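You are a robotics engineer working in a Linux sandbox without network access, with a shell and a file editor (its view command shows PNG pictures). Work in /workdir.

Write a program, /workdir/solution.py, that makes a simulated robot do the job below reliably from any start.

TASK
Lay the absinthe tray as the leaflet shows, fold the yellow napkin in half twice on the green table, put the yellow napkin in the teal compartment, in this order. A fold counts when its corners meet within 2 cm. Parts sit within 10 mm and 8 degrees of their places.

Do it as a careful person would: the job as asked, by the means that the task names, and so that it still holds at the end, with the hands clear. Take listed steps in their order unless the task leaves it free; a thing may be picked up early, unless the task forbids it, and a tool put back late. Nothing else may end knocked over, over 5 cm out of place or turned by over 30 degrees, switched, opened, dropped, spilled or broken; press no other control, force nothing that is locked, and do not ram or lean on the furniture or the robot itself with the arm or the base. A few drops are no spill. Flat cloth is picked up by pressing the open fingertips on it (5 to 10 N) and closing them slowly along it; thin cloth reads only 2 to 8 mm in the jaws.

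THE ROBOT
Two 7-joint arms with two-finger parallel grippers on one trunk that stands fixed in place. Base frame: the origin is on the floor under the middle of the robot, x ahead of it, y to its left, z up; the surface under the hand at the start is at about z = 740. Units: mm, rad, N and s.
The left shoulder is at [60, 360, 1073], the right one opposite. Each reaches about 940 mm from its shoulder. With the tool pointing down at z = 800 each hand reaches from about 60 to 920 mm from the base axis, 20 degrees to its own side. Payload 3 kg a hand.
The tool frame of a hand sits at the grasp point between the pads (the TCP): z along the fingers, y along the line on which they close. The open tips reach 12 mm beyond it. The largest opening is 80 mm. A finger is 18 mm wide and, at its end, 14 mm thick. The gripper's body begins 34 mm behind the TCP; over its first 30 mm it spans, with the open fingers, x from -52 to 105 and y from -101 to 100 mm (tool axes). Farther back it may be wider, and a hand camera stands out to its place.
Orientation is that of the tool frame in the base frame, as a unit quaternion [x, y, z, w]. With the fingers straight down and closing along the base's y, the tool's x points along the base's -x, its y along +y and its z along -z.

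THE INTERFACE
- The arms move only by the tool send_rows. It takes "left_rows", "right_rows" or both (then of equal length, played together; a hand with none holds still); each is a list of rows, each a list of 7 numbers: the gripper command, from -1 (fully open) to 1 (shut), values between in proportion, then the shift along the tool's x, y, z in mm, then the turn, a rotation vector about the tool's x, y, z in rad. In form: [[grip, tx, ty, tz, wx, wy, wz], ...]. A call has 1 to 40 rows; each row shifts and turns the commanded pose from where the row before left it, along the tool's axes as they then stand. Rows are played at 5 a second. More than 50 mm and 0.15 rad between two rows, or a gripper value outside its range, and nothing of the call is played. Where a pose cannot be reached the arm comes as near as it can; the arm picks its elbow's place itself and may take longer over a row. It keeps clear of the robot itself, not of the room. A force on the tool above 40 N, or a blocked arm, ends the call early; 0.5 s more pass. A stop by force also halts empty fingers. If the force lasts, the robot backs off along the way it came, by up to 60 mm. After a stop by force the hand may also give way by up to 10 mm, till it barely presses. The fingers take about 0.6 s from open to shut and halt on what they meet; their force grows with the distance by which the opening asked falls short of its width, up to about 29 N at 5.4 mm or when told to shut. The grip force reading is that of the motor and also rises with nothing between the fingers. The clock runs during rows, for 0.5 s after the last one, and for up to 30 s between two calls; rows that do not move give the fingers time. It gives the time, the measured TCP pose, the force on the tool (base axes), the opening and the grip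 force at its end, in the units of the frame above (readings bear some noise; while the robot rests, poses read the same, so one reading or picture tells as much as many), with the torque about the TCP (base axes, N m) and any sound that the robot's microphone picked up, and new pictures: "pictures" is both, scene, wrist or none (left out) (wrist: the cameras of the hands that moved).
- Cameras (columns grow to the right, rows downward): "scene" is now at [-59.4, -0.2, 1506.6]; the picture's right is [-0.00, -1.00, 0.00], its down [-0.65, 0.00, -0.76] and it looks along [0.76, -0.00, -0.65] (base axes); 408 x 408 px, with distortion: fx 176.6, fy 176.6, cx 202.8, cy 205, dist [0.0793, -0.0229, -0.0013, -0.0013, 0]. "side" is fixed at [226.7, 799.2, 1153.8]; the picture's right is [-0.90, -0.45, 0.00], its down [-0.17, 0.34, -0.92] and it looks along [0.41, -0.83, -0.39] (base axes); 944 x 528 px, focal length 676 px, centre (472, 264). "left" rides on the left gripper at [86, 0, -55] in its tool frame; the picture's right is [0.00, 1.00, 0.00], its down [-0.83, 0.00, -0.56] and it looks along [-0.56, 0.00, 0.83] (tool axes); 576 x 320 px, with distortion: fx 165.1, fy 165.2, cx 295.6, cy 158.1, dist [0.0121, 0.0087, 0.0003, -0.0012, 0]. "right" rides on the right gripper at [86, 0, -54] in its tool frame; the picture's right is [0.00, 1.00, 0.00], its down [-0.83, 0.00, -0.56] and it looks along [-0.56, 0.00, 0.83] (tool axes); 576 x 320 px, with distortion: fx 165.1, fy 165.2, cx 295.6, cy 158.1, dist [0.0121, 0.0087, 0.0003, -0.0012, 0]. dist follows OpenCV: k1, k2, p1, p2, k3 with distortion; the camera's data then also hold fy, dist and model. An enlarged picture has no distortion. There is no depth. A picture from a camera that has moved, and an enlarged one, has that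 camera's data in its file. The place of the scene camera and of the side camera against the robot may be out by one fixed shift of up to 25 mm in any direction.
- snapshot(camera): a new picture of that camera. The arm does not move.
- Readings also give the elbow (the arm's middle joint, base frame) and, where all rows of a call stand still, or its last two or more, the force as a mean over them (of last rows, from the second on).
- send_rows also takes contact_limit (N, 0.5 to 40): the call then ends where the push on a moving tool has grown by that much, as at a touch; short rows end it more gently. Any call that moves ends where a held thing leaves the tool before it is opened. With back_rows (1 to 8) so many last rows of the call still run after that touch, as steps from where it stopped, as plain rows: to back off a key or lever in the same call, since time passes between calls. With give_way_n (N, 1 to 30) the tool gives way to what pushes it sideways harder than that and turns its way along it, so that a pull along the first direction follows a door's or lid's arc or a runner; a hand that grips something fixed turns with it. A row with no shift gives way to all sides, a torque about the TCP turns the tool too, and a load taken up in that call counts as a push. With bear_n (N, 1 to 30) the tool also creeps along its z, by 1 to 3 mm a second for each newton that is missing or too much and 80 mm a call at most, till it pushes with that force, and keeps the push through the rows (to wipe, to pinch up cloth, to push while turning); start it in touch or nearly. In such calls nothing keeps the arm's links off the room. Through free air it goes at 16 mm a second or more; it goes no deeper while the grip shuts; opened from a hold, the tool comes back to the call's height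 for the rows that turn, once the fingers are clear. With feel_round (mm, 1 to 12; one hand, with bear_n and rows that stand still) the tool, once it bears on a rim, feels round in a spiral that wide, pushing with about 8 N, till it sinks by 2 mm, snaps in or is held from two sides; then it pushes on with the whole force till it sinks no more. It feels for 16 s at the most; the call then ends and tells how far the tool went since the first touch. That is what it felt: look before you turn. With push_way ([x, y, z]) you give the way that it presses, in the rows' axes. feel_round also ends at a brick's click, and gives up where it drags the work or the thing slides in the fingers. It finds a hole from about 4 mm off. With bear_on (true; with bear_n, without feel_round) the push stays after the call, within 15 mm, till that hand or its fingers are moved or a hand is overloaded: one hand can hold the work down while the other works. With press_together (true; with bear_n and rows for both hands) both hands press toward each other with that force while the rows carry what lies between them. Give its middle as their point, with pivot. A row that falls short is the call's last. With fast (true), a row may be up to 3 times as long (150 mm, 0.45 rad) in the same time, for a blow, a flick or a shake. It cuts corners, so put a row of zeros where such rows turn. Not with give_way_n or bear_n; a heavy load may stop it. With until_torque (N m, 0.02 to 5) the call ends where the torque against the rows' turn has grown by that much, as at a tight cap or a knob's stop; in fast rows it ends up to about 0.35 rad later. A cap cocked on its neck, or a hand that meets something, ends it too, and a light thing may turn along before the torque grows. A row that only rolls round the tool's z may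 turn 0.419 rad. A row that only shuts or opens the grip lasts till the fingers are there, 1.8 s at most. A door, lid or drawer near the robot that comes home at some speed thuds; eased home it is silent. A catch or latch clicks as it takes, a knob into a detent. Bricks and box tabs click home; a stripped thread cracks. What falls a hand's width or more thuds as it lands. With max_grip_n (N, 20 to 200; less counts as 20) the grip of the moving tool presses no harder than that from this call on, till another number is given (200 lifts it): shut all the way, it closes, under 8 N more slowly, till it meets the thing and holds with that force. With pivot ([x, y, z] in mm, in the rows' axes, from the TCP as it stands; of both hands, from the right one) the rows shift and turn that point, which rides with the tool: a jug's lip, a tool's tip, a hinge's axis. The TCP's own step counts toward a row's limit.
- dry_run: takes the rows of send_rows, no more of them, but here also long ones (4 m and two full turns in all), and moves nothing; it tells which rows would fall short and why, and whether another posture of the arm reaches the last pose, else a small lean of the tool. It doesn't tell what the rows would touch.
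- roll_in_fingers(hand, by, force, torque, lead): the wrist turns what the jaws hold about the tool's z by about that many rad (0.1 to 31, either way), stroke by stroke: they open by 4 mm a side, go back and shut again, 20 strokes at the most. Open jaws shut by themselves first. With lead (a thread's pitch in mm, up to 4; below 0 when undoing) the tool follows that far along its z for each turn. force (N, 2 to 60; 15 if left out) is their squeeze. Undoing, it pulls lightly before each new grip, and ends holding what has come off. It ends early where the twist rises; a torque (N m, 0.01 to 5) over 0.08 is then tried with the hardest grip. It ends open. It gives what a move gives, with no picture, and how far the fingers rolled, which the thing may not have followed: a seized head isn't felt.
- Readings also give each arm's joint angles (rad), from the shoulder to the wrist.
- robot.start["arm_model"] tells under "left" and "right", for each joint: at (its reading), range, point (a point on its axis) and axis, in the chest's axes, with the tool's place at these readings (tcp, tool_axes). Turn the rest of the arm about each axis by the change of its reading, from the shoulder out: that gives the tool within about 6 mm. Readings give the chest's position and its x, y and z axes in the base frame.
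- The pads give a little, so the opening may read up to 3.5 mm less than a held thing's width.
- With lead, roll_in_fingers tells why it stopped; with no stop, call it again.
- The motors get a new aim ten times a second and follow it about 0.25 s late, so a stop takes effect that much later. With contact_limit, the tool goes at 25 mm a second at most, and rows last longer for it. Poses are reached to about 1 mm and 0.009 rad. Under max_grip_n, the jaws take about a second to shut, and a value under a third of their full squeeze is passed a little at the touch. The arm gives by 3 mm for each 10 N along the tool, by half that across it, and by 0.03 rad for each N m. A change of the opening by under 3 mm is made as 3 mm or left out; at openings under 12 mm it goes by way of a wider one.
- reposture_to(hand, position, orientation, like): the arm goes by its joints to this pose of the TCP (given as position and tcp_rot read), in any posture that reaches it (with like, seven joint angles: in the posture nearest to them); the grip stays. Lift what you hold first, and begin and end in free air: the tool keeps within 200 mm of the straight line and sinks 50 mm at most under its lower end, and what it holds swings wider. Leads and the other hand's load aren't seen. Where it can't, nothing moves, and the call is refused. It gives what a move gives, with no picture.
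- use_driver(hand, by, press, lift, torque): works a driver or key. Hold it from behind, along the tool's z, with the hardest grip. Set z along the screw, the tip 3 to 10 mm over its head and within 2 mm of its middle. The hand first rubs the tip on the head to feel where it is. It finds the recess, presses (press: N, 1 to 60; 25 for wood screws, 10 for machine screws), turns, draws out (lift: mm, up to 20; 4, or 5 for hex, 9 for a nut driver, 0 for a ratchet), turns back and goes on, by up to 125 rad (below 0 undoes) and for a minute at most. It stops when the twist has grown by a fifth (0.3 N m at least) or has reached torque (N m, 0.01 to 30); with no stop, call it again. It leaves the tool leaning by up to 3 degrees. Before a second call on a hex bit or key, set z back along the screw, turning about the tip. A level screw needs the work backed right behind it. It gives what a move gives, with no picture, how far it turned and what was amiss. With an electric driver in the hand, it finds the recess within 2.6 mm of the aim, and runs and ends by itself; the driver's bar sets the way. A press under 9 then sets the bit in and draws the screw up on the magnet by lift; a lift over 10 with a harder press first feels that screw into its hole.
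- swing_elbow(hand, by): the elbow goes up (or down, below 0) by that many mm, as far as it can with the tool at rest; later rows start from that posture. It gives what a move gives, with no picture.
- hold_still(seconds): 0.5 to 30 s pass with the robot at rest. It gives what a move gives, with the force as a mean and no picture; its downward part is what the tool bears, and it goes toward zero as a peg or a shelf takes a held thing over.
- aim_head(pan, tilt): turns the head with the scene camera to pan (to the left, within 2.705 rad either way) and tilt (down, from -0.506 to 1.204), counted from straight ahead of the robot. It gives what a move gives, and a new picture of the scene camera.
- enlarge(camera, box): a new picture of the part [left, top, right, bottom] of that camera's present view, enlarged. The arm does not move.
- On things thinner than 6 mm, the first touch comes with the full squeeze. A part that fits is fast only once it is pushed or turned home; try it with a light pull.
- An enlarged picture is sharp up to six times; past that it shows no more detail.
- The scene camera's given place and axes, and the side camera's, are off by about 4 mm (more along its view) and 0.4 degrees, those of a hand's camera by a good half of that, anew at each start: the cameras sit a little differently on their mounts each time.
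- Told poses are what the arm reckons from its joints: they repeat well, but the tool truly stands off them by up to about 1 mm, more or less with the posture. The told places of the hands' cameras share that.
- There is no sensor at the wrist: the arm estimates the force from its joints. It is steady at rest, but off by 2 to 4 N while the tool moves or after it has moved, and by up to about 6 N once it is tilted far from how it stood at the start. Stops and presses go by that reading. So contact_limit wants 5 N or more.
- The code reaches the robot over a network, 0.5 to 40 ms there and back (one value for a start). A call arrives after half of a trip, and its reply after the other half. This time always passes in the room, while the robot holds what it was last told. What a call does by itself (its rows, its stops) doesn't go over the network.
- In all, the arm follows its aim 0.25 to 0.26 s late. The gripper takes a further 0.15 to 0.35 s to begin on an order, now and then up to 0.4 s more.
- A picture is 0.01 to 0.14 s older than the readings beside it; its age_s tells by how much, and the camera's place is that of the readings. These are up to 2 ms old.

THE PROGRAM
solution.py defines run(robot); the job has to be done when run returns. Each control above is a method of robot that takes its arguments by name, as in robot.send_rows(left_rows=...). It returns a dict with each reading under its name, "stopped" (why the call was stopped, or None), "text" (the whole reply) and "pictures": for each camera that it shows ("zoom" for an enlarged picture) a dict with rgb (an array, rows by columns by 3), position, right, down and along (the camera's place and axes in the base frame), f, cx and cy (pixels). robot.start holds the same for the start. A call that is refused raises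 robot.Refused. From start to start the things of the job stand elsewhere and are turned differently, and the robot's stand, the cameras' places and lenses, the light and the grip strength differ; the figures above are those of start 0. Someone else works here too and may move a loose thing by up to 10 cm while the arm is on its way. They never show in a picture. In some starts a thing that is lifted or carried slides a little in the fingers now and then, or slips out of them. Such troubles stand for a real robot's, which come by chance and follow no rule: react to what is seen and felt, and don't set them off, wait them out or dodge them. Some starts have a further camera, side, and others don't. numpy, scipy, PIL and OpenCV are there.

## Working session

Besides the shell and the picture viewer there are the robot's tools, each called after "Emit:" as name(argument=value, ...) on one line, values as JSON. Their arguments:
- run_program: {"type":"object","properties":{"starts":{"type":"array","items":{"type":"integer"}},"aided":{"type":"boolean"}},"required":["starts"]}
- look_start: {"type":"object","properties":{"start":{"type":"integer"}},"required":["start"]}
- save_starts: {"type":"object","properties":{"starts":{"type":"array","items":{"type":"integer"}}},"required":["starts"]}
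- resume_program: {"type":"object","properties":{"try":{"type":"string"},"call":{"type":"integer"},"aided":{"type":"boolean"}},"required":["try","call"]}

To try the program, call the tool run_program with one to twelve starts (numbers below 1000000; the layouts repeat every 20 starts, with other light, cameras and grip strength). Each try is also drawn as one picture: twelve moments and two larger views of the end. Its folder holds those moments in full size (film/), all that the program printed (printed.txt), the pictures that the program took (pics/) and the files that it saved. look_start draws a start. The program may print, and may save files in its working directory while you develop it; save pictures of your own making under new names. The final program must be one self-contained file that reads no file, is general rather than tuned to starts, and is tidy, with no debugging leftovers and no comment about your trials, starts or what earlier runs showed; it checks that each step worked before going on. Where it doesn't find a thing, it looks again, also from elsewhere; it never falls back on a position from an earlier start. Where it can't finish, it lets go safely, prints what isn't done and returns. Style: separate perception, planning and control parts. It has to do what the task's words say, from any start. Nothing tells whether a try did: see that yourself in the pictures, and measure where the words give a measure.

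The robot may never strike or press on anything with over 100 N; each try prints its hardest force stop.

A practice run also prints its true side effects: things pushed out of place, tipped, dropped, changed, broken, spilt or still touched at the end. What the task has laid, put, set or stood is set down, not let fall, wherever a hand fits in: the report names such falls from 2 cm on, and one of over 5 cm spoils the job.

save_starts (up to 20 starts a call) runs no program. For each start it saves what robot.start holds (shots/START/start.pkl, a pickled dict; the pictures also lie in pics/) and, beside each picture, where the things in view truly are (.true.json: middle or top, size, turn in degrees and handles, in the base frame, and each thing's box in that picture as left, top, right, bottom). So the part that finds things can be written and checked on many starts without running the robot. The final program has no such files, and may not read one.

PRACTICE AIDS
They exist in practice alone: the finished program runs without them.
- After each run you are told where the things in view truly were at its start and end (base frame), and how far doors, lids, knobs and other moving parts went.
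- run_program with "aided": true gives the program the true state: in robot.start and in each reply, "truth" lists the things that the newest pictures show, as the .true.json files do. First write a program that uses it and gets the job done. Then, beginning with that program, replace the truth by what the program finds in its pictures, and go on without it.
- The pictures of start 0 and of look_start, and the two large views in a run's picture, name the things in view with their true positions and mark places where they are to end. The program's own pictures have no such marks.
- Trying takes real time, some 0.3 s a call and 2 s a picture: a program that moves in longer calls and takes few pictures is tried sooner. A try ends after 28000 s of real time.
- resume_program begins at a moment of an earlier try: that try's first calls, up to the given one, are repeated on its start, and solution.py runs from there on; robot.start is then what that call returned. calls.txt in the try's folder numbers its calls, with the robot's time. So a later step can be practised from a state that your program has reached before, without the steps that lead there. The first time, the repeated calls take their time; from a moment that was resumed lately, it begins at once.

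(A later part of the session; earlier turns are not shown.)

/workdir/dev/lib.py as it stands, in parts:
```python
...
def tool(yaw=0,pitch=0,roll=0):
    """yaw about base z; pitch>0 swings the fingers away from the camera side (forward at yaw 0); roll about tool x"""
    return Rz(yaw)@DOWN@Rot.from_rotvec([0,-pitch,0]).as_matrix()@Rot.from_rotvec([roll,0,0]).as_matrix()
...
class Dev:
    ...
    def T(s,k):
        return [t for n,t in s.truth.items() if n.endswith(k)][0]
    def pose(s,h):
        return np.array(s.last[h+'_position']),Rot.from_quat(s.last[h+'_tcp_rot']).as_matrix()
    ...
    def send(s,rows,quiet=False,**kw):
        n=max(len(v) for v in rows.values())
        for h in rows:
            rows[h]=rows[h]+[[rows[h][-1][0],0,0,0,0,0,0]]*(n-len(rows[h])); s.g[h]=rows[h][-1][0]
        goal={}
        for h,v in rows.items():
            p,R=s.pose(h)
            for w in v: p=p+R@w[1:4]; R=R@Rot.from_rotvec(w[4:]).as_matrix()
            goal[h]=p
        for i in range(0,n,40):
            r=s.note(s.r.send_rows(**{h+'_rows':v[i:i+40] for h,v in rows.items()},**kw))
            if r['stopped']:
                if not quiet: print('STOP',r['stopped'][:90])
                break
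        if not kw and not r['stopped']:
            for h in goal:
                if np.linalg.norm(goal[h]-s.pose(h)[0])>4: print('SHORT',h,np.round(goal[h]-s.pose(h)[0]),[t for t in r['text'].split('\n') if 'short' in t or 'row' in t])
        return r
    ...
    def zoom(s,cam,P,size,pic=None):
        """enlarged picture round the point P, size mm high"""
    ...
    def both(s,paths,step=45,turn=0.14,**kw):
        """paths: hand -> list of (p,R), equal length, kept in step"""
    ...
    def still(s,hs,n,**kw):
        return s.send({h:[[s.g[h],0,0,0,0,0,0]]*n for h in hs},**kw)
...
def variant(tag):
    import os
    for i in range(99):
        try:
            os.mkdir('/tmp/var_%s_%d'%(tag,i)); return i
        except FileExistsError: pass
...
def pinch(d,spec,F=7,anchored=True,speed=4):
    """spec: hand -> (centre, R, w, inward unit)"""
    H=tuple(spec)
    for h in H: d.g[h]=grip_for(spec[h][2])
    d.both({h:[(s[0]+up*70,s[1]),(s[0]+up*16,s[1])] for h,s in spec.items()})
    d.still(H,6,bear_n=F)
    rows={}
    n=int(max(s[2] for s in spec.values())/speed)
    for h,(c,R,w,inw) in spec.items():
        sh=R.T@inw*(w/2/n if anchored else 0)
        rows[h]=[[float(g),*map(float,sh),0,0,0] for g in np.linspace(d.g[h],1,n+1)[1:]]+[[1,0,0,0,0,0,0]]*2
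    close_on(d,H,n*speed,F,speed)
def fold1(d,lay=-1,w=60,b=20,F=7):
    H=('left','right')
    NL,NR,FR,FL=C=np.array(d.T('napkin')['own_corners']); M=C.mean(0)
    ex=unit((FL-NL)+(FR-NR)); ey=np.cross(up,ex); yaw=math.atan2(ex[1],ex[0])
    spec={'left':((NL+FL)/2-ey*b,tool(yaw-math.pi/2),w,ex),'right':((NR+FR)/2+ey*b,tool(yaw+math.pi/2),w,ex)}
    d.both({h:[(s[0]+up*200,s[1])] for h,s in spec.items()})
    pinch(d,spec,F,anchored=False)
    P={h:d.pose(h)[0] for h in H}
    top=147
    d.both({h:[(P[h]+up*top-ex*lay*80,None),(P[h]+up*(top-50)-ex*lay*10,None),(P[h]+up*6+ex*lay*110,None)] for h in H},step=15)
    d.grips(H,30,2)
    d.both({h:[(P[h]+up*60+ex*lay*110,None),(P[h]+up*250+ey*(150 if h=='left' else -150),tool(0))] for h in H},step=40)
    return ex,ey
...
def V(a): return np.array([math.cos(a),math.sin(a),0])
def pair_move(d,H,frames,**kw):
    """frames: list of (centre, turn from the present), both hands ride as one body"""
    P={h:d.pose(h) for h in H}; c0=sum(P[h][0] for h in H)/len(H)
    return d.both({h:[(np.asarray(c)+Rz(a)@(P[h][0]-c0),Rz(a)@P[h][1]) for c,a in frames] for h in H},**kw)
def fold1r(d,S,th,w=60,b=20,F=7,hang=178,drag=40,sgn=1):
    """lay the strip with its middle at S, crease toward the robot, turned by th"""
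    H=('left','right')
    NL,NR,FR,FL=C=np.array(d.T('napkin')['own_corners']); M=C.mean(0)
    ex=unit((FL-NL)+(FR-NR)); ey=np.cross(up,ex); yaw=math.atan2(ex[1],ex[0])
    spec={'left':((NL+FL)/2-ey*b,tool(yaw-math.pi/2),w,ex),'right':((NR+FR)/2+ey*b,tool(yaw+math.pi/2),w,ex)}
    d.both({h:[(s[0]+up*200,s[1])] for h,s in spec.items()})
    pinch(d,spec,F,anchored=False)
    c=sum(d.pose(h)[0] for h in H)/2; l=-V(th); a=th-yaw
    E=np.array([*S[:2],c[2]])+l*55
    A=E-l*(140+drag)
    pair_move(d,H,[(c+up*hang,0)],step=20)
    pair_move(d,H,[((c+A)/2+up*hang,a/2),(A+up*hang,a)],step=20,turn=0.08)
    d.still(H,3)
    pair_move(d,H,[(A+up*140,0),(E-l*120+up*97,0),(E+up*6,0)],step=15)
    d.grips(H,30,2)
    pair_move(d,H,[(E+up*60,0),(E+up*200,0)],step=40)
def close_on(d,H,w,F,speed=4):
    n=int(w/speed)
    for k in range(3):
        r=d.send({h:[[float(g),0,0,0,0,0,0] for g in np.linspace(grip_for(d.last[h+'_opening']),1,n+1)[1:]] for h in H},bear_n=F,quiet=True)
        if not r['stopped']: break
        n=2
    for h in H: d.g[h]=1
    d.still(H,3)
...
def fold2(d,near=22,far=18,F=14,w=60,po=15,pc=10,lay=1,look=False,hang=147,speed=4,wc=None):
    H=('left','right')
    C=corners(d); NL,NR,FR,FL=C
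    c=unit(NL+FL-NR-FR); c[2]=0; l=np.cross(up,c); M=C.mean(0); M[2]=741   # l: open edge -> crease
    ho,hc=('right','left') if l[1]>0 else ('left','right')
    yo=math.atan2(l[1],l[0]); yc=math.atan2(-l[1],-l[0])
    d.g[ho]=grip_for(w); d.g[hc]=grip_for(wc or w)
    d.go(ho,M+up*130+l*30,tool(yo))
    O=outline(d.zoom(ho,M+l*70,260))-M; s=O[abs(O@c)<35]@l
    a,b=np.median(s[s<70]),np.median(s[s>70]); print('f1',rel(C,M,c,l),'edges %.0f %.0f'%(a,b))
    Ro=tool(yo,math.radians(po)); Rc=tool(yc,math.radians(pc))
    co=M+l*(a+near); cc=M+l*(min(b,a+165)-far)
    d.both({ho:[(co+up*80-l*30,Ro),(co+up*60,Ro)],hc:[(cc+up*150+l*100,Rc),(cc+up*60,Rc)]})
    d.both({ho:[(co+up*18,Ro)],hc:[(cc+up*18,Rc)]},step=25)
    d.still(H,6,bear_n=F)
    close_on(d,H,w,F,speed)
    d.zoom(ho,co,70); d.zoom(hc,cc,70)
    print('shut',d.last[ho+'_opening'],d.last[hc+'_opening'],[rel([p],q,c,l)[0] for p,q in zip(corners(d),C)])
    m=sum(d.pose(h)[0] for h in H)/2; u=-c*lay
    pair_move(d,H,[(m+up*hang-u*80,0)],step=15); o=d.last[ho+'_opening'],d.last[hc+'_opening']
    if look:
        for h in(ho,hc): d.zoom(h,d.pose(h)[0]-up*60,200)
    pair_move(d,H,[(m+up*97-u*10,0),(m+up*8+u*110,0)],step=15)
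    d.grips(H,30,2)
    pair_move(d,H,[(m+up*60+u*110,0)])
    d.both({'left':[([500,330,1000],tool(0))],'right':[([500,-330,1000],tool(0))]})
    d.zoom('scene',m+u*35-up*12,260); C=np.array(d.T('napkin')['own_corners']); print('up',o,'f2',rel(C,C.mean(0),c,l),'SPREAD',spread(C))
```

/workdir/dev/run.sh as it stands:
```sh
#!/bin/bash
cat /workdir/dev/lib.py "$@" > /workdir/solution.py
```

Emit:
run_program(starts=[19,39,59,79,99,119,139,159], aided=true)

```text
start 19: the program ran to its end; ended at 67 s after 31 calls; force stops 0; side effects: none; picture: runs/017_start19/film.png
truly, at the start (base frame, mm): walnut serving tray middle [637.0, -381.0, 751.0], turned -22.0 degrees; corked water carafe middle [810.0, 212.0, 794.0], turned 175.0 degrees; green-rimmed saucer middle [526.0, 243.0, 749.0], turned -25.0 degrees; absinthe glass middle [634.0, 485.0, 803.0], turned 75.0 degrees; slotted spoon middle [543.0, 376.0, 760.0], turned 177.0 degrees; sugar cube middle [776.0, 412.0, 748.0], turned 60.0 degrees; yellow napkin middle [616.0, 4.0, 740.0], its own corners [[453.0, 154.0, 741.0], [466.0, -148.0, 741.0], [770.0, -141.0, 741.0], [756.0, 162.0, 741.0]], 100% lying open; green table top [770.0, 0.0, 740.0], turned -90.0 degrees; teal compartment top [612.0, -442.0, 746.0], turned -22.0 degrees; spoon rest middle [562.0, 375.0, 749.0], turned -93.0 degrees; leaflet middle [983.0, -56.0, 873.0], turned -81.0 degrees
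truly, at the end (base frame, mm): walnut serving tray middle [637.0, -381.0, 751.0], turned -22.0 degrees; corked water carafe middle [810.0, 212.0, 794.0], turned 175.0 degrees; green-rimmed saucer middle [526.0, 243.0, 749.0], turned -25.0 degrees; absinthe glass middle [634.0, 485.0, 803.0], turned 75.0 degrees; slotted spoon middle [543.0, 376.0, 760.0], turned 177.0 degrees; sugar cube middle [776.0, 412.0, 748.0], turned 60.0 degrees; yellow napkin middle [547.0, -43.0, 753.0], its own corners [[638.0, 18.0, 748.0], [620.0, 1.0, 740.0], [619.0, -60.0, 741.0], [645.0, -39.0, 745.0]], 27% lying open; green table top [770.0, 0.0, 740.0], turned -90.0 degrees; teal compartment top [612.0, -442.0, 746.0], turned -22.0 degrees; spoon rest middle [562.0, 375.0, 749.0], turned -93.0 degrees
{'F': 20, 'w': 70}
f1 [(154, -1), (-149, 2), (-153, -2), (148, 1)] edges -9 159
shut 13.9 2.4 [(-22, 9), (29, 3), (31, -1), (-27, 12)]
SHORT left [ 1. -1. 12.] []
SHORT right [ 3.  1. 13.] []
up (13.6, 2.0) f2 [(33, 21), (8, 22), (-37, -19), (-4, -24)] SPREAD 80.6

start 39: the program ran to its end; ended at 73 s after 30 calls; force stops 0; side effects: none; picture: runs/017_start39/film.png
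truly, at the start (base frame, mm): walnut serving tray middle [637.0, -380.0, 751.0], turned -22.0 degrees; corked water carafe middle [810.0, 212.0, 794.0], turned 175.0 degrees; green-rimmed saucer middle [526.0, 243.0, 749.0], turned -25.0 degrees; absinthe glass middle [634.0, 485.0, 803.0], turned 75.0 degrees; slotted spoon middle [543.0, 376.0, 760.0], turned 177.0 degrees; sugar cube middle [776.0, 413.0, 748.0], turned 60.0 degrees; yellow napkin middle [616.0, 4.0, 740.0], its own corners [[453.0, 154.0, 741.0], [466.0, -148.0, 741.0], [770.0, -140.0, 741.0], [756.0, 162.0, 741.0]], 100% lying open; green table top [770.0, 0.0, 740.0], turned -90.0 degrees; teal compartment top [612.0, -442.0, 746.0], turned -22.0 degrees; spoon rest middle [562.0, 375.0, 749.0], turned -93.0 degrees; leaflet middle [983.0, -55.0, 873.0], turned -81.0 degrees
truly, at the end (base frame, mm): walnut serving tray middle [637.0, -380.0, 751.0], turned -22.0 degrees; corked water carafe middle [810.0, 212.0, 794.0], turned 175.0 degrees; green-rimmed saucer middle [526.0, 243.0, 749.0], turned -25.0 degrees; absinthe glass middle [634.0, 485.0, 803.0], turned 75.0 degrees; slotted spoon middle [543.0, 376.0, 760.0], turned 177.0 degrees; sugar cube middle [776.0, 413.0, 748.0], turned 60.0 degrees; yellow napkin middle [558.0, -49.0, 749.0], its own corners [[668.0, -40.0, 741.0], [650.0, -23.0, 741.0], [619.0, -100.0, 741.0], [660.0, -35.0, 742.0]], 26% lying open; green table top [770.0, 0.0, 740.0], turned -90.0 degrees; teal compartment top [612.0, -442.0, 746.0], turned -22.0 degrees; spoon rest middle [562.0, 375.0, 749.0], turned -93.0 degrees
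{'F': 20, 'near': 35}
SHORT left [-0.  0.  4.] []
SHORT right [1. 0. 4.] []
f1 [(154, -3), (-149, 2), (-153, -2), (149, 3)] edges -10 158
shut 7.8 2.8 [(-21, 5), (27, 5), (30, 3), (-22, 9)]
SHORT left [ 2. -2. 10.] []
SHORT right [ 1.  1. 12.] []
SHORT left [-7. -5. -7.] ['left hand out of reach, approached as far as the arm can: row 16 (row 16: the arm would meet the other arm; short by 10.0 mm and 0.0 rad)']
up (5.9, 2.2) f2 [(20, -7), (20, 18), (-58, -12), (18, 2)] SPREAD 83.0

start 59: the program ran to its end; ended at 65 s after 31 calls; force stops 0; side effects: none; picture: runs/017_start59/film.png
truly, at the start (base frame, mm): walnut serving tray middle [637.0, -381.0, 751.0], turned -22.0 degrees; corked water carafe middle [810.0, 212.0, 794.0], turned 175.0 degrees; green-rimmed saucer middle [526.0, 243.0, 749.0], turned -25.0 degrees; absinthe glass middle [634.0, 485.0, 803.0], turned 75.0 degrees; slotted spoon middle [543.0, 376.0, 760.0], turned 177.0 degrees; sugar cube middle [776.0, 412.0, 748.0], turned 60.0 degrees; yellow napkin middle [616.0, 4.0, 740.0], its own corners [[453.0, 154.0, 741.0], [466.0, -148.0, 741.0], [770.0, -141.0, 741.0], [756.0, 162.0, 741.0]], 100% lying open; green table top [770.0, 0.0, 740.0], turned -90.0 degrees; teal compartment top [612.0, -442.0, 746.0], turned -22.0 degrees; spoon rest middle [562.0, 375.0, 749.0], turned -93.0 degrees
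truly, at the end (base frame, mm): walnut serving tray middle [637.0, -381.0, 751.0], turned -22.0 degrees; corked water carafe middle [810.0, 212.0, 794.0], turned 175.0 degrees; green-rimmed saucer middle [526.0, 243.0, 749.0], turned -25.0 degrees; absinthe glass middle [634.0, 485.0, 803.0], turned 75.0 degrees; slotted spoon middle [543.0, 376.0, 760.0], turned 177.0 degrees; sugar cube middle [776.0, 412.0, 748.0], turned 60.0 degrees; yellow napkin middle [553.0, -38.0, 749.0], its own corners [[658.0, -11.0, 741.0], [642.0, -10.0, 741.0], [631.0, -10.0, 741.0], [642.0, -28.0, 744.0]], 25% lying open; green table top [770.0, 0.0, 740.0], turned -90.0 degrees; teal compartment top [612.0, -442.0, 746.0], turned -22.0 degrees; spoon rest middle [562.0, 375.0, 749.0], turned -93.0 degrees
{'F': 20}
f1 [(154, -1), (-149, 1), (-153, -1), (148, 1)] edges -8 160
SHORT left [-1.  2. -5.] []
shut 3.4 1.9 [(-19, 12), (27, 0), (27, 2), (-29, 14)]
SHORT left [ 1. -1. 10.] []
SHORT right [ 3.  1. 11.] []
up (3.4, 1.8) f2 [(13, -8), (3, 4), (-5, 12), (-11, -8)] SPREAD 27.0

start 79: the program ran to its end; ended at 65 s after 33 calls; force stops 3, the hardest at 40 N; side effects: none; picture: runs/017_start79/film.png
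truly, at the start (base frame, mm): walnut serving tray middle [637.0, -381.0, 751.0], turned -22.0 degrees; corked water carafe middle [810.0, 212.0, 794.0], turned 175.0 degrees; green-rimmed saucer middle [526.0, 243.0, 749.0], turned -25.0 degrees; absinthe glass middle [634.0, 485.0, 803.0], turned 75.0 degrees; slotted spoon middle [543.0, 376.0, 760.0], turned 177.0 degrees; sugar cube middle [776.0, 412.0, 748.0], turned 60.0 degrees; yellow napkin middle [616.0, 4.0, 740.0], its own corners [[453.0, 154.0, 741.0], [466.0, -148.0, 741.0], [770.0, -141.0, 741.0], [756.0, 162.0, 741.0]], 100% lying open; green table top [770.0, 0.0, 740.0], turned -90.0 degrees; teal compartment top [612.0, -442.0, 746.0], turned -22.0 degrees; spoon rest middle [562.0, 375.0, 749.0], turned -93.0 degrees
truly, at the end (base frame, mm): walnut serving tray middle [637.0, -381.0, 751.0], turned -22.0 degrees; corked water carafe middle [810.0, 212.0, 794.0], turned 175.0 degrees; green-rimmed saucer middle [526.0, 243.0, 749.0], turned -25.0 degrees; absinthe glass middle [634.0, 485.0, 803.0], turned 75.0 degrees; slotted spoon middle [543.0, 376.0, 760.0], turned 177.0 degrees; sugar cube middle [776.0, 412.0, 748.0], turned 60.0 degrees; yellow napkin middle [626.0, -12.0, 752.0], its own corners [[742.0, 76.0, 741.0], [564.0, -155.0, 744.0], [696.0, 0.0, 741.0], [721.0, -2.0, 741.0]], 35% lying open; green table top [770.0, 0.0, 740.0], turned -90.0 degrees; teal compartment top [612.0, -442.0, 746.0], turned -22.0 degrees; spoon rest middle [562.0, 375.0, 749.0], turned -93.0 degrees
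{'F': 20, 'po': 5, 'pc': 5}
SHORT left [ 1. -1.  4.] []
SHORT right [1. 1. 4.] []
f1 [(154, -1), (-149, 3), (-153, -3), (148, 1)] edges -11 159
SHORT left [  9.  -8. -11.] ['left hand out of reach, approached as far as the arm can: row 9 (row 9: the arm would meet the other arm; short by 17.0 mm and 0.0 rad)']
SHORT right [  1.  -0. -28.] ['left hand out of reach, approached as far as the arm can: row 1 (row 1: the arm would meet the other arm; short by 18.0 mm and 0.0 rad)']
SHORT left [  9.  -9. -53.] ['left hand out of reach, approached as far as the arm can: row 1 (row 1: the arm would meet the other arm; short by 18.0 mm and 0.0 rad)']
shut 2.4 0.0 [(-4, 17), (15, -17), (36, -33), (-15, 7)]
SHORT left [-64. -67. -67.] ['left hand out of reach, approached as far as the arm can: row 9 (row 9: the arm would meet the other arm; short by 8.0 mm and 0.0 rad)']
SHORT right [-58. -61. -62.] ['left hand out of reach, approached as far as the arm can: row 9 (row 9: the arm would meet the other arm; short by 8.0 mm and 0.0 rad)']
SHORT left [-54. -57. -12.] ['left hand out of reach, approached as far as the arm can: row 1 (row 1: the arm would meet the other arm; short by 35.0 mm and 0.0 rad)']
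SHORT right [-30. -32.  -6.] ['left hand out of reach, approached as far as the arm can: row 1 (row 1: the arm would meet the other arm; short by 35.0 mm and 0.0 rad)']
up (2.4, 0.0) f2 [(112, 22), (-178, -8), (25, 3), (41, -17)] SPREAD 291.6

start 99: the program ran to its end; ended at 72 s after 30 calls; force stops 0; side effects: none; picture: runs/017_start99/film.png
truly, at the start (base frame, mm): walnut serving tray middle [637.0, -380.0, 751.0], turned -22.0 degrees; corked water carafe middle [810.0, 212.0, 794.0], turned 175.0 degrees; green-rimmed saucer middle [526.0, 243.0, 749.0], turned -25.0 degrees; absinthe glass middle [634.0, 485.0, 803.0], turned 75.0 degrees; slotted spoon middle [543.0, 376.0, 760.0], turned 177.0 degrees; sugar cube middle [776.0, 413.0, 748.0], turned 60.0 degrees; yellow napkin middle [616.0, 4.0, 740.0], its own corners [[453.0, 154.0, 741.0], [466.0, -148.0, 741.0], [770.0, -140.0, 741.0], [756.0, 162.0, 741.0]], 100% lying open; green table top [770.0, 0.0, 740.0], turned -90.0 degrees; teal compartment top [612.0, -442.0, 746.0], turned -22.0 degrees; spoon rest middle [562.0, 375.0, 749.0], turned -93.0 degrees
truly, at the end (base frame, mm): walnut serving tray middle [637.0, -380.0, 751.0], turned -22.0 degrees; corked water carafe middle [810.0, 212.0, 794.0], turned 175.0 degrees; green-rimmed saucer middle [526.0, 243.0, 749.0], turned -25.0 degrees; absinthe glass middle [634.0, 485.0, 803.0], turned 75.0 degrees; slotted spoon middle [543.0, 376.0, 760.0], turned 177.0 degrees; sugar cube middle [776.0, 413.0, 748.0], turned 60.0 degrees; yellow napkin middle [569.0, -25.0, 750.0], its own corners [[684.0, 10.0, 741.0], [594.0, 18.0, 741.0], [666.0, -64.0, 741.0], [672.0, -39.0, 741.0]], 33% lying open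; green table top [770.0, 0.0, 740.0], turned -90.0 degrees; teal compartment top [612.0, -442.0, 746.0], turned -22.0 degrees; spoon rest middle [562.0, 375.0, 749.0], turned -93.0 degrees
{'F': 27}
f1 [(153, -1), (-149, 3), (-153, -3), (149, 1)] edges -10 158
shut 3.2 2.4 [(-21, -7), (30, -2), (39, -10), (-24, -5)]
SHORT left [ 1. -2. 13.] []
SHORT right [ 3.  1. 16.] []
up (2.4, 2.2) f2 [(42, -2), (-15, 69), (-24, -40), (-2, -27)] SPREAD 109.1

start 119: the program ran to its end; ended at 67 s after 30 calls; force stops 0; side effects: none; picture: runs/017_start119/film.png
truly, at the start (base frame, mm): walnut serving tray middle [637.0, -381.0, 751.0], turned -22.0 degrees; corked water carafe middle [810.0, 212.0, 794.0], turned 175.0 degrees; green-rimmed saucer middle [526.0, 243.0, 749.0], turned -25.0 degrees; absinthe glass middle [634.0, 485.0, 803.0], turned 75.0 degrees; slotted spoon middle [543.0, 376.0, 760.0], turned 177.0 degrees; sugar cube middle [776.0, 412.0, 748.0], turned 60.0 degrees; yellow napkin middle [616.0, 4.0, 740.0], its own corners [[453.0, 154.0, 741.0], [466.0, -148.0, 741.0], [770.0, -141.0, 741.0], [756.0, 162.0, 741.0]], 100% lying open; green table top [770.0, 0.0, 740.0], turned -90.0 degrees; teal compartment top [612.0, -442.0, 746.0], turned -22.0 degrees; spoon rest middle [562.0, 375.0, 749.0], turned -93.0 degrees
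truly, at the end (base frame, mm): walnut serving tray middle [637.0, -381.0, 751.0], turned -22.0 degrees; corked water carafe middle [810.0, 212.0, 794.0], turned 175.0 degrees; green-rimmed saucer middle [526.0, 243.0, 749.0], turned -25.0 degrees; absinthe glass middle [634.0, 485.0, 803.0], turned 75.0 degrees; slotted spoon middle [543.0, 376.0, 760.0], turned 177.0 degrees; sugar cube middle [776.0, 412.0, 748.0], turned 60.0 degrees; yellow napkin middle [595.0, 22.0, 755.0], its own corners [[637.0, 13.0, 741.0], [583.0, 27.0, 741.0], [676.0, -7.0, 741.0], [711.0, 33.0, 741.0]], 30% lying open; green table top [770.0, 0.0, 740.0], turned -90.0 degrees; teal compartment top [612.0, -442.0, 746.0], turned -22.0 degrees; spoon rest middle [562.0, 375.0, 749.0], turned -93.0 degrees
{'F': 14, 'po': 5, 'pc': 5}
SHORT right [0. 0. 4.] []
f1 [(153, -1), (-150, 3), (-153, -3), (149, 1)] edges -10 152
SHORT left [ 12. -11. -15.] ['left hand out of reach, approached as far as the arm can: row 9 (row 9: the arm would meet the other arm; short by 22.0 mm and 0.0 rad)']
SHORT right [ -0.   0. -28.] ['left hand out of reach, approached as far as the arm can: row 1 (row 1: the arm would meet the other arm; short by 11.0 mm and 0.0 rad)']
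SHORT left [ 11.  -9. -49.] ['left hand out of reach, approached as far as the arm can: row 1 (row 1: the arm would meet the other arm; short by 11.0 mm and 0.0 rad)']
shut 1.9 1.6 [(-20, -9), (31, -23), (32, -21), (-21, -5)]
SHORT left [-1. -1.  6.] []
SHORT right [2. 0. 8.] []
SHORT left [-88. -91. -94.] ['left hand out of reach, approached as far as the arm can: row 6 (row 6: the arm would meet the other arm; short by 8.0 mm and 0.0 rad)']
SHORT right [-83. -87. -90.] ['left hand out of reach, approached as far as the arm can: row 6 (row 6: the arm would meet the other arm; short by 8.0 mm and 0.0 rad)']
SHORT left [-36. -39. -16.] ['left hand out of reach, approached as far as the arm can: row 2 (row 2: the arm would meet the other arm; short by 12.0 mm and 0.0 rad)']
SHORT right [-28. -29. -12.] ['left hand out of reach, approached as far as the arm can: row 2 (row 2: the arm would meet the other arm; short by 12.0 mm and 0.0 rad)']
up (1.9, 1.6) f2 [(-13, 8), (-40, 57), (0, -34), (53, -32)] SPREAD 128.1

start 139: the program ran to its end; ended at 68 s after 32 calls; force stops 0; side effects: none; picture: runs/017_start139/film.png
truly, at the start (base frame, mm): walnut serving tray middle [637.0, -380.0, 751.0], turned -22.0 degrees; corked water carafe middle [810.0, 212.0, 794.0], turned 175.0 degrees; green-rimmed saucer middle [526.0, 243.0, 749.0], turned -25.0 degrees; absinthe glass middle [634.0, 485.0, 803.0], turned 75.0 degrees; slotted spoon middle [543.0, 376.0, 760.0], turned 177.0 degrees; sugar cube middle [776.0, 413.0, 748.0], turned 60.0 degrees; yellow napkin middle [616.0, 4.0, 740.0], its own corners [[453.0, 154.0, 741.0], [466.0, -148.0, 741.0], [770.0, -140.0, 741.0], [756.0, 162.0, 741.0]], 100% lying open; green table top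 [770.0, 0.0, 740.0], turned -90.0 degrees; teal compartment top [612.0, -442.0, 746.0], turned -22.0 degrees; spoon rest middle [562.0, 375.0, 749.0], turned -93.0 degrees
truly, at the end (base frame, mm): walnut serving tray middle [637.0, -380.0, 751.0], turned -22.0 degrees; corked water carafe middle [810.0, 212.0, 794.0], turned 175.0 degrees; green-rimmed saucer middle [526.0, 243.0, 749.0], turned -25.0 degrees; absinthe glass middle [634.0, 485.0, 803.0], turned 75.0 degrees; slotted spoon middle [543.0, 376.0, 760.0], turned 177.0 degrees; sugar cube middle [776.0, 413.0, 748.0], turned 60.0 degrees; yellow napkin middle [546.0, -49.0, 751.0], its own corners [[667.0, -21.0, 741.0], [591.0, 3.0, 741.0], [605.0, -26.0, 741.0], [664.0, -25.0, 742.0]], 27% lying open; green table top [770.0, 0.0, 740.0], turned -90.0 degrees; teal compartment top [612.0, -442.0, 746.0], turned -22.0 degrees; spoon rest middle [562.0, 375.0, 749.0], turned -93.0 degrees
{'F': 20, 'w': 50}
SHORT left [ 0. -0.  4.] []
f1 [(153, -3), (-150, 4), (-152, -4), (149, 3)] edges -14 156
shut 2.0 2.4 [(-14, 5), (23, 4), (28, -1), (-15, 7)]
SHORT left [-1.  1.  8.] []
SHORT right [ 1. -0. 10.] []
up (2.0, 2.4) f2 [(22, -28), (-13, 44), (-25, 13), (17, -29)] SPREAD 79.7

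start 159: the program ran to its end; ended at 67 s after 31 calls; force stops 0; side effects: none; picture: runs/017_start159/film.png
truly, at the start (base frame, mm): walnut serving tray middle [637.0, -381.0, 751.0], turned -22.0 degrees; corked water carafe middle [810.0, 212.0, 794.0], turned 175.0 degrees; green-rimmed saucer middle [526.0, 243.0, 749.0], turned -25.0 degrees; absinthe glass middle [634.0, 485.0, 803.0], turned 75.0 degrees; slotted spoon middle [543.0, 376.0, 760.0], turned 177.0 degrees; sugar cube middle [776.0, 412.0, 748.0], turned 60.0 degrees; yellow napkin middle [616.0, 4.0, 740.0], its own corners [[453.0, 154.0, 741.0], [466.0, -148.0, 741.0], [770.0, -141.0, 741.0], [756.0, 162.0, 741.0]], 100% lying open; green table top [770.0, 0.0, 740.0], turned -90.0 degrees; teal compartment top [612.0, -442.0, 746.0], turned -22.0 degrees; spoon rest middle [562.0, 375.0, 749.0], turned -93.0 degrees
truly, at the end (base frame, mm): walnut serving tray middle [637.0, -381.0, 751.0], turned -22.0 degrees; corked water carafe middle [810.0, 212.0, 794.0], turned 175.0 degrees; green-rimmed saucer middle [526.0, 243.0, 749.0], turned -25.0 degrees; absinthe glass middle [634.0, 485.0, 803.0], turned 75.0 degrees; slotted spoon middle [543.0, 376.0, 760.0], turned 177.0 degrees; sugar cube middle [776.0, 412.0, 748.0], turned 60.0 degrees; yellow napkin middle [550.0, -44.0, 745.0], its own corners [[664.0, -28.0, 741.0], [640.0, -18.0, 741.0], [632.0, -21.0, 741.0], [650.0, -44.0, 741.0]], 29% lying open; green table top [770.0, 0.0, 740.0], turned -90.0 degrees; teal compartment top [612.0, -442.0, 746.0], turned -22.0 degrees; spoon rest middle [562.0, 375.0, 749.0], turned -93.0 degrees
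{'F': 20, 'speed': 2}
f1 [(155, -2), (-149, 2), (-153, -2), (148, 2)] edges -10 162
shut 3.8 5.8 [(-25, 6), (30, -2), (29, 1), (-38, 4)]
SHORT left [ 1. -1. 11.] []
SHORT right [ 2.  0. 13.] []
up (3.7, 2.9) f2 [(12, -13), (3, 11), (-5, 15), (-9, -14)] SPREAD 32.8
```

```bash
cd /workdir; SL=3,4,6 dev/mont.py 017_start19,017_start39,017_start59,017_start99,017_start139,017_start159 3 480
```

```text
(1440, 1608)
```

View /tmp/m.png

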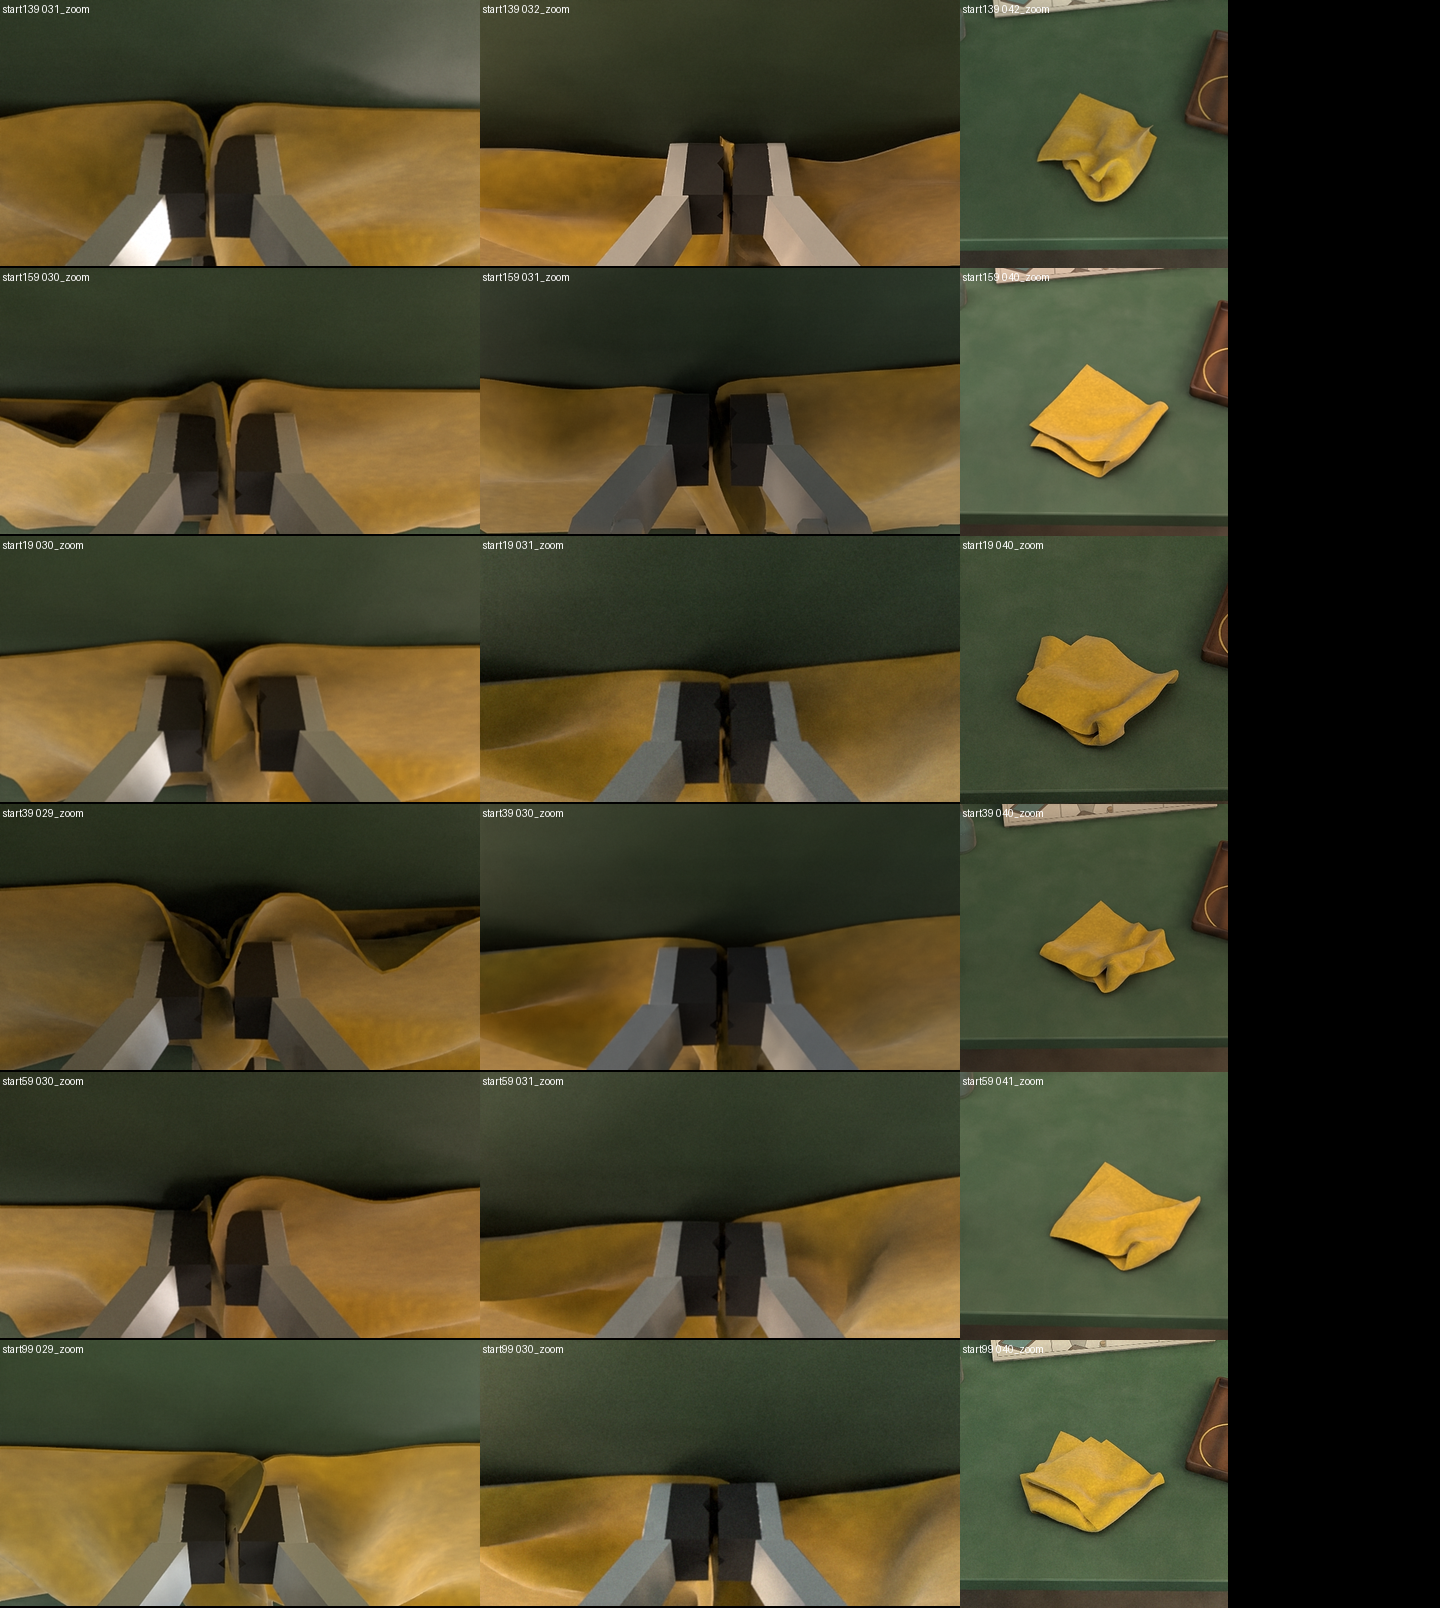

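```bash
cd /workdir; python - <<'E'
s=open('/workdir/dev/lib.py').read()
s=s.replace("def fold1r(d,S,th,w=60,b=20,F=7,hang=178,drag=40,sgn=1):","def fold1r(d,S,th,w=60,b=20,F=7,hang=172,drag=40,slant=0,delta=0):")
s=s.replace("""    spec={'left':((NL+FL)/2-ey*b,tool(yaw-math.pi/2),w,ex),'right':((NR+FR)/2+ey*b,tool(yaw+math.pi/2),w,ex)}
    d.both({h:[(s[0]+up*200,s[1])] for h,s in spec.items()})
    pinch(d,spec,F,anchored=False)
    c=sum(d.pose(h)[0] for h in H)/2; l=-V(th); a=th-yaw
""","""    spec={'left':((NL+FL)/2-ey*b+ex*delta,tool(yaw-math.pi/2),w,ex),'right':((NR+FR)/2+ey*b+ex*delta,tool(yaw+math.pi/2),w,ex)}
    d.both({h:[(s[0]+up*200,s[1])] for h,s in spec.items()})
    pinch(d,spec,F,anchored=False)
    c=sum(d.pose(h)[0] for h in H)/2; l=-V(th); a=th-yaw
""")
s=s.replace("""    pair_move(d,H,[(c+up*hang,0)],step=20)
    pair_move(d,H,[((c+A)/2+up*hang,a/2),(A+up*hang,a)],step=20,turn=0.08)""","""    c=c+ex*slant
    pair_move(d,H,[(c+up*140,0),(c+up*hang,0)],step=15,quiet=True)
    pair_move(d,H,[((c+A)/2+up*hang,a/2),(A+up*hang,a)],step=20,turn=0.08)""")
s=s.replace("if not kw and not r['stopped']:","if not kw and not quiet and not r['stopped']:")
s=s.replace("""    pair_move(d,H,[(m+up*hang-u*80,0)],step=15); o=""","""    pair_move(d,H,[(m+up*25-u*10,0)],step=12,quiet=True)
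    pair_move(d,H,[(m+up*hang-u*80,0)],step=15); o=""")
s=s.replace("""    d.still(H,6,bear_n=F)
    close_on(d,H,w,F,speed)
    d.zoom(ho""","""    d.still(H,6,bear_n=F); d.zoom(ho,co,70); d.zoom(hc,cc,70)
    close_on(d,H,w,F,speed)
    d.zoom(ho""")
s=s.replace("cc=M+l*(min(b,a+165)-far)","cc=M+l*(b-far)")
open('/workdir/dev/lib.py','w').write(s)
E
cat > dev/e13.py <<'E'
def run(robot):
    d=Dev(robot); d.zoom('scene',[650,0,740],380)
    P=[(dict(slant=80),dict(F=8,near=10,far=28)),(dict(slant=80,delta=3),dict(F=8,near=10,far=28)),(dict(slant=40,delta=3),dict(F=12,near=12,far=28)),(dict(slant=0,delta=6),dict(F=12,near=12,far=28))]
    q,p=P[variant('e13')]; print(q,p)
    front=d.T('table')['top'][0]-350
    fold1r(d,[front+175,0],math.radians(-45),**q)
    d.both({'left':[([500,330,1000],tool(0))],'right':[([500,-330,1000],tool(0))]})
    fold2(d,po=15,pc=15,look=True,**p)
E
rm -rf /tmp/var_e13*; dev/run.sh dev/e13.py
```

```text
(no output)
```

Emit:
run_program(starts=[19,39,59,79], aided=true)

```text
start 19: the program ran to its end; ended at 76 s after 35 calls; force stops 0; side effects: none; picture: runs/018_start19/film.png
truly, at the start (base frame, mm): walnut serving tray middle [637.0, -381.0, 751.0], turned -22.0 degrees; corked water carafe middle [810.0, 212.0, 794.0], turned 175.0 degrees; green-rimmed saucer middle [526.0, 243.0, 749.0], turned -25.0 degrees; absinthe glass middle [634.0, 485.0, 803.0], turned 75.0 degrees; slotted spoon middle [543.0, 376.0, 760.0], turned 177.0 degrees; sugar cube middle [776.0, 412.0, 748.0], turned 60.0 degrees; yellow napkin middle [616.0, 4.0, 740.0], its own corners [[453.0, 154.0, 741.0], [466.0, -148.0, 741.0], [770.0, -141.0, 741.0], [756.0, 162.0, 741.0]], 100% lying open; green table top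 [770.0, 0.0, 740.0], turned -90.0 degrees; teal compartment top [612.0, -442.0, 746.0], turned -22.0 degrees; spoon rest middle [562.0, 375.0, 749.0], turned -93.0 degrees; leaflet middle [983.0, -56.0, 873.0], turned -81.0 degrees
truly, at the end (base frame, mm): walnut serving tray middle [637.0, -381.0, 751.0], turned -22.0 degrees; corked water carafe middle [810.0, 212.0, 794.0], turned 175.0 degrees; green-rimmed saucer middle [526.0, 243.0, 749.0], turned -25.0 degrees; absinthe glass middle [634.0, 485.0, 803.0], turned 75.0 degrees; slotted spoon middle [543.0, 376.0, 760.0], turned 177.0 degrees; sugar cube middle [776.0, 412.0, 748.0], turned 60.0 degrees; yellow napkin middle [553.0, -39.0, 747.0], its own corners [[662.0, -22.0, 741.0], [641.0, -10.0, 741.0], [634.0, -25.0, 741.0], [652.0, -19.0, 742.0]], 26% lying open; green table top [770.0, 0.0, 740.0], turned -90.0 degrees; teal compartment top [612.0, -442.0, 746.0], turned -22.0 degrees; spoon rest middle [562.0, 375.0, 749.0], turned -93.0 degrees
{'slant': 0, 'delta': 6} {'F': 12, 'near': 12, 'far': 28}
f1 [(154, -1), (-148, 1), (-153, -1), (147, 1)] edges -8 159
shut 6.8 3.7 [(-20, 6), (18, 14), (24, 14), (-24, 9)]
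up (4.1, 2.4) f2 [(8, -13), (2, 11), (-13, 6), (3, -3)] SPREAD 28.2

start 39: the program ran to its end; ended at 70 s after 35 calls; force stops 0; side effects: none; picture: runs/018_start39/film.png
truly, at the start (base frame, mm): walnut serving tray middle [637.0, -380.0, 751.0], turned -22.0 degrees; corked water carafe middle [810.0, 212.0, 794.0], turned 175.0 degrees; green-rimmed saucer middle [526.0, 243.0, 749.0], turned -25.0 degrees; absinthe glass middle [634.0, 485.0, 803.0], turned 75.0 degrees; slotted spoon middle [543.0, 376.0, 760.0], turned 177.0 degrees; sugar cube middle [776.0, 413.0, 748.0], turned 60.0 degrees; yellow napkin middle [616.0, 4.0, 740.0], its own corners [[453.0, 154.0, 741.0], [466.0, -148.0, 741.0], [770.0, -140.0, 741.0], [756.0, 162.0, 741.0]], 100% lying open; green table top [770.0, 0.0, 740.0], turned -90.0 degrees; teal compartment top [612.0, -442.0, 746.0], turned -22.0 degrees; spoon rest middle [562.0, 375.0, 749.0], turned -93.0 degrees; leaflet middle [983.0, -55.0, 873.0], turned -81.0 degrees
truly, at the end (base frame, mm): walnut serving tray middle [637.0, -380.0, 751.0], turned -22.0 degrees; corked water carafe middle [810.0, 212.0, 794.0], turned 175.0 degrees; green-rimmed saucer middle [526.0, 243.0, 749.0], turned -25.0 degrees; absinthe glass middle [634.0, 485.0, 803.0], turned 75.0 degrees; slotted spoon middle [543.0, 376.0, 760.0], turned 177.0 degrees; sugar cube middle [776.0, 413.0, 748.0], turned 60.0 degrees; yellow napkin middle [556.0, -45.0, 752.0], its own corners [[659.0, -16.0, 741.0], [645.0, -14.0, 741.0], [613.0, -56.0, 741.0], [651.0, -19.0, 742.0]], 24% lying open; green table top [770.0, 0.0, 740.0], turned -90.0 degrees; teal compartment top [612.0, -442.0, 746.0], turned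 -22.0 degrees; spoon rest middle [562.0, 375.0, 749.0], turned -93.0 degrees
{'slant': 40, 'delta': 3} {'F': 12, 'near': 12, 'far': 28}
f1 [(154, -2), (-149, 1), (-153, -1), (149, 2)] edges -10 157
shut 8.1 2.8 [(-23, 2), (22, 7), (28, 5), (-24, 4)]
up (4.5, 2.5) f2 [(19, -5), (11, 6), (-42, 1), (11, -2)] SPREAD 61.0

start 59: the program ran to its end; ended at 78 s after 35 calls; force stops 0; side effects: none; picture: runs/018_start59/film.png
truly, at the start (base frame, mm): walnut serving tray middle [637.0, -381.0, 751.0], turned -22.0 degrees; corked water carafe middle [810.0, 212.0, 794.0], turned 175.0 degrees; green-rimmed saucer middle [526.0, 243.0, 749.0], turned -25.0 degrees; absinthe glass middle [634.0, 485.0, 803.0], turned 75.0 degrees; slotted spoon middle [543.0, 376.0, 760.0], turned 177.0 degrees; sugar cube middle [776.0, 412.0, 748.0], turned 60.0 degrees; yellow napkin middle [616.0, 4.0, 740.0], its own corners [[453.0, 154.0, 741.0], [466.0, -148.0, 741.0], [770.0, -141.0, 741.0], [756.0, 162.0, 741.0]], 100% lying open; green table top [770.0, 0.0, 740.0], turned -90.0 degrees; teal compartment top [612.0, -442.0, 746.0], turned -22.0 degrees; spoon rest middle [562.0, 375.0, 749.0], turned -93.0 degrees
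truly, at the end (base frame, mm): walnut serving tray middle [637.0, -381.0, 751.0], turned -22.0 degrees; corked water carafe middle [810.0, 212.0, 794.0], turned 175.0 degrees; green-rimmed saucer middle [526.0, 243.0, 749.0], turned -25.0 degrees; absinthe glass middle [634.0, 485.0, 803.0], turned 75.0 degrees; slotted spoon middle [543.0, 376.0, 760.0], turned 177.0 degrees; sugar cube middle [776.0, 412.0, 748.0], turned 60.0 degrees; yellow napkin middle [542.0, -12.0, 748.0], its own corners [[641.0, 60.0, 741.0], [510.0, 29.0, 740.0], [643.0, -55.0, 741.0], [647.0, -21.0, 741.0]], 36% lying open; green table top [770.0, 0.0, 740.0], turned -90.0 degrees; teal compartment top [612.0, -442.0, 746.0], turned -22.0 degrees; spoon rest middle [562.0, 375.0, 749.0], turned -93.0 degrees
{'slant': 80, 'delta': 3} {'F': 8, 'near': 10, 'far': 28}
f1 [(154, -1), (-149, 2), (-153, -2), (147, 1)] edges -9 158
shut 2.1 2.2 [(-3, 23), (4, 16), (21, 17), (-20, 17)]
up (1.9, 2.2) f2 [(63, 16), (-49, 91), (-21, -64), (7, -43)] SPREAD 157.3

start 79: the program ran to its end; ended at 70 s after 37 calls; force stops 0; side effects: none; picture: runs/018_start79/film.png
truly, at the start (base frame, mm): walnut serving tray middle [637.0, -381.0, 751.0], turned -22.0 degrees; corked water carafe middle [810.0, 212.0, 794.0], turned 175.0 degrees; green-rimmed saucer middle [526.0, 243.0, 749.0], turned -25.0 degrees; absinthe glass middle [634.0, 485.0, 803.0], turned 75.0 degrees; slotted spoon middle [543.0, 376.0, 760.0], turned 177.0 degrees; sugar cube middle [776.0, 412.0, 748.0], turned 60.0 degrees; yellow napkin middle [616.0, 4.0, 740.0], its own corners [[453.0, 154.0, 741.0], [466.0, -148.0, 741.0], [770.0, -141.0, 741.0], [756.0, 162.0, 741.0]], 100% lying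 open; green table top [770.0, 0.0, 740.0], turned -90.0 degrees; teal compartment top [612.0, -442.0, 746.0], turned -22.0 degrees; spoon rest middle [562.0, 375.0, 749.0], turned -93.0 degrees
truly, at the end (base frame, mm): walnut serving tray middle [637.0, -381.0, 751.0], turned -22.0 degrees; corked water carafe middle [810.0, 212.0, 794.0], turned 175.0 degrees; green-rimmed saucer middle [526.0, 243.0, 749.0], turned -25.0 degrees; absinthe glass middle [634.0, 485.0, 803.0], turned 75.0 degrees; slotted spoon middle [543.0, 376.0, 760.0], turned 177.0 degrees; sugar cube middle [776.0, 412.0, 748.0], turned 60.0 degrees; yellow napkin middle [547.0, -18.0, 751.0], its own corners [[647.0, 56.0, 741.0], [532.0, 3.0, 741.0], [627.0, -59.0, 741.0], [650.0, -14.0, 741.0]], 31% lying open; green table top [770.0, 0.0, 740.0], turned -90.0 degrees; teal compartment top [612.0, -442.0, 746.0], turned -22.0 degrees; spoon rest middle [562.0, 375.0, 749.0], turned -93.0 degrees
{'slant': 80} {'F': 8, 'near': 10, 'far': 28}
f1 [(154, -1), (-149, 3), (-153, -3), (149, 1)] edges -12 157
shut 2.2 1.9 [(1, 30), (6, 4), (29, -12), (-17, 22)]
up (2.2, 1.9) f2 [(66, 17), (-52, 64), (-31, -48), (17, -33)] SPREAD 126.6
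```

```bash
cd /workdir; SL=2,3,4,5,6,8,9,10 dev/mont.py 018_ 4 480
```

```text
(1920, 2144)
```

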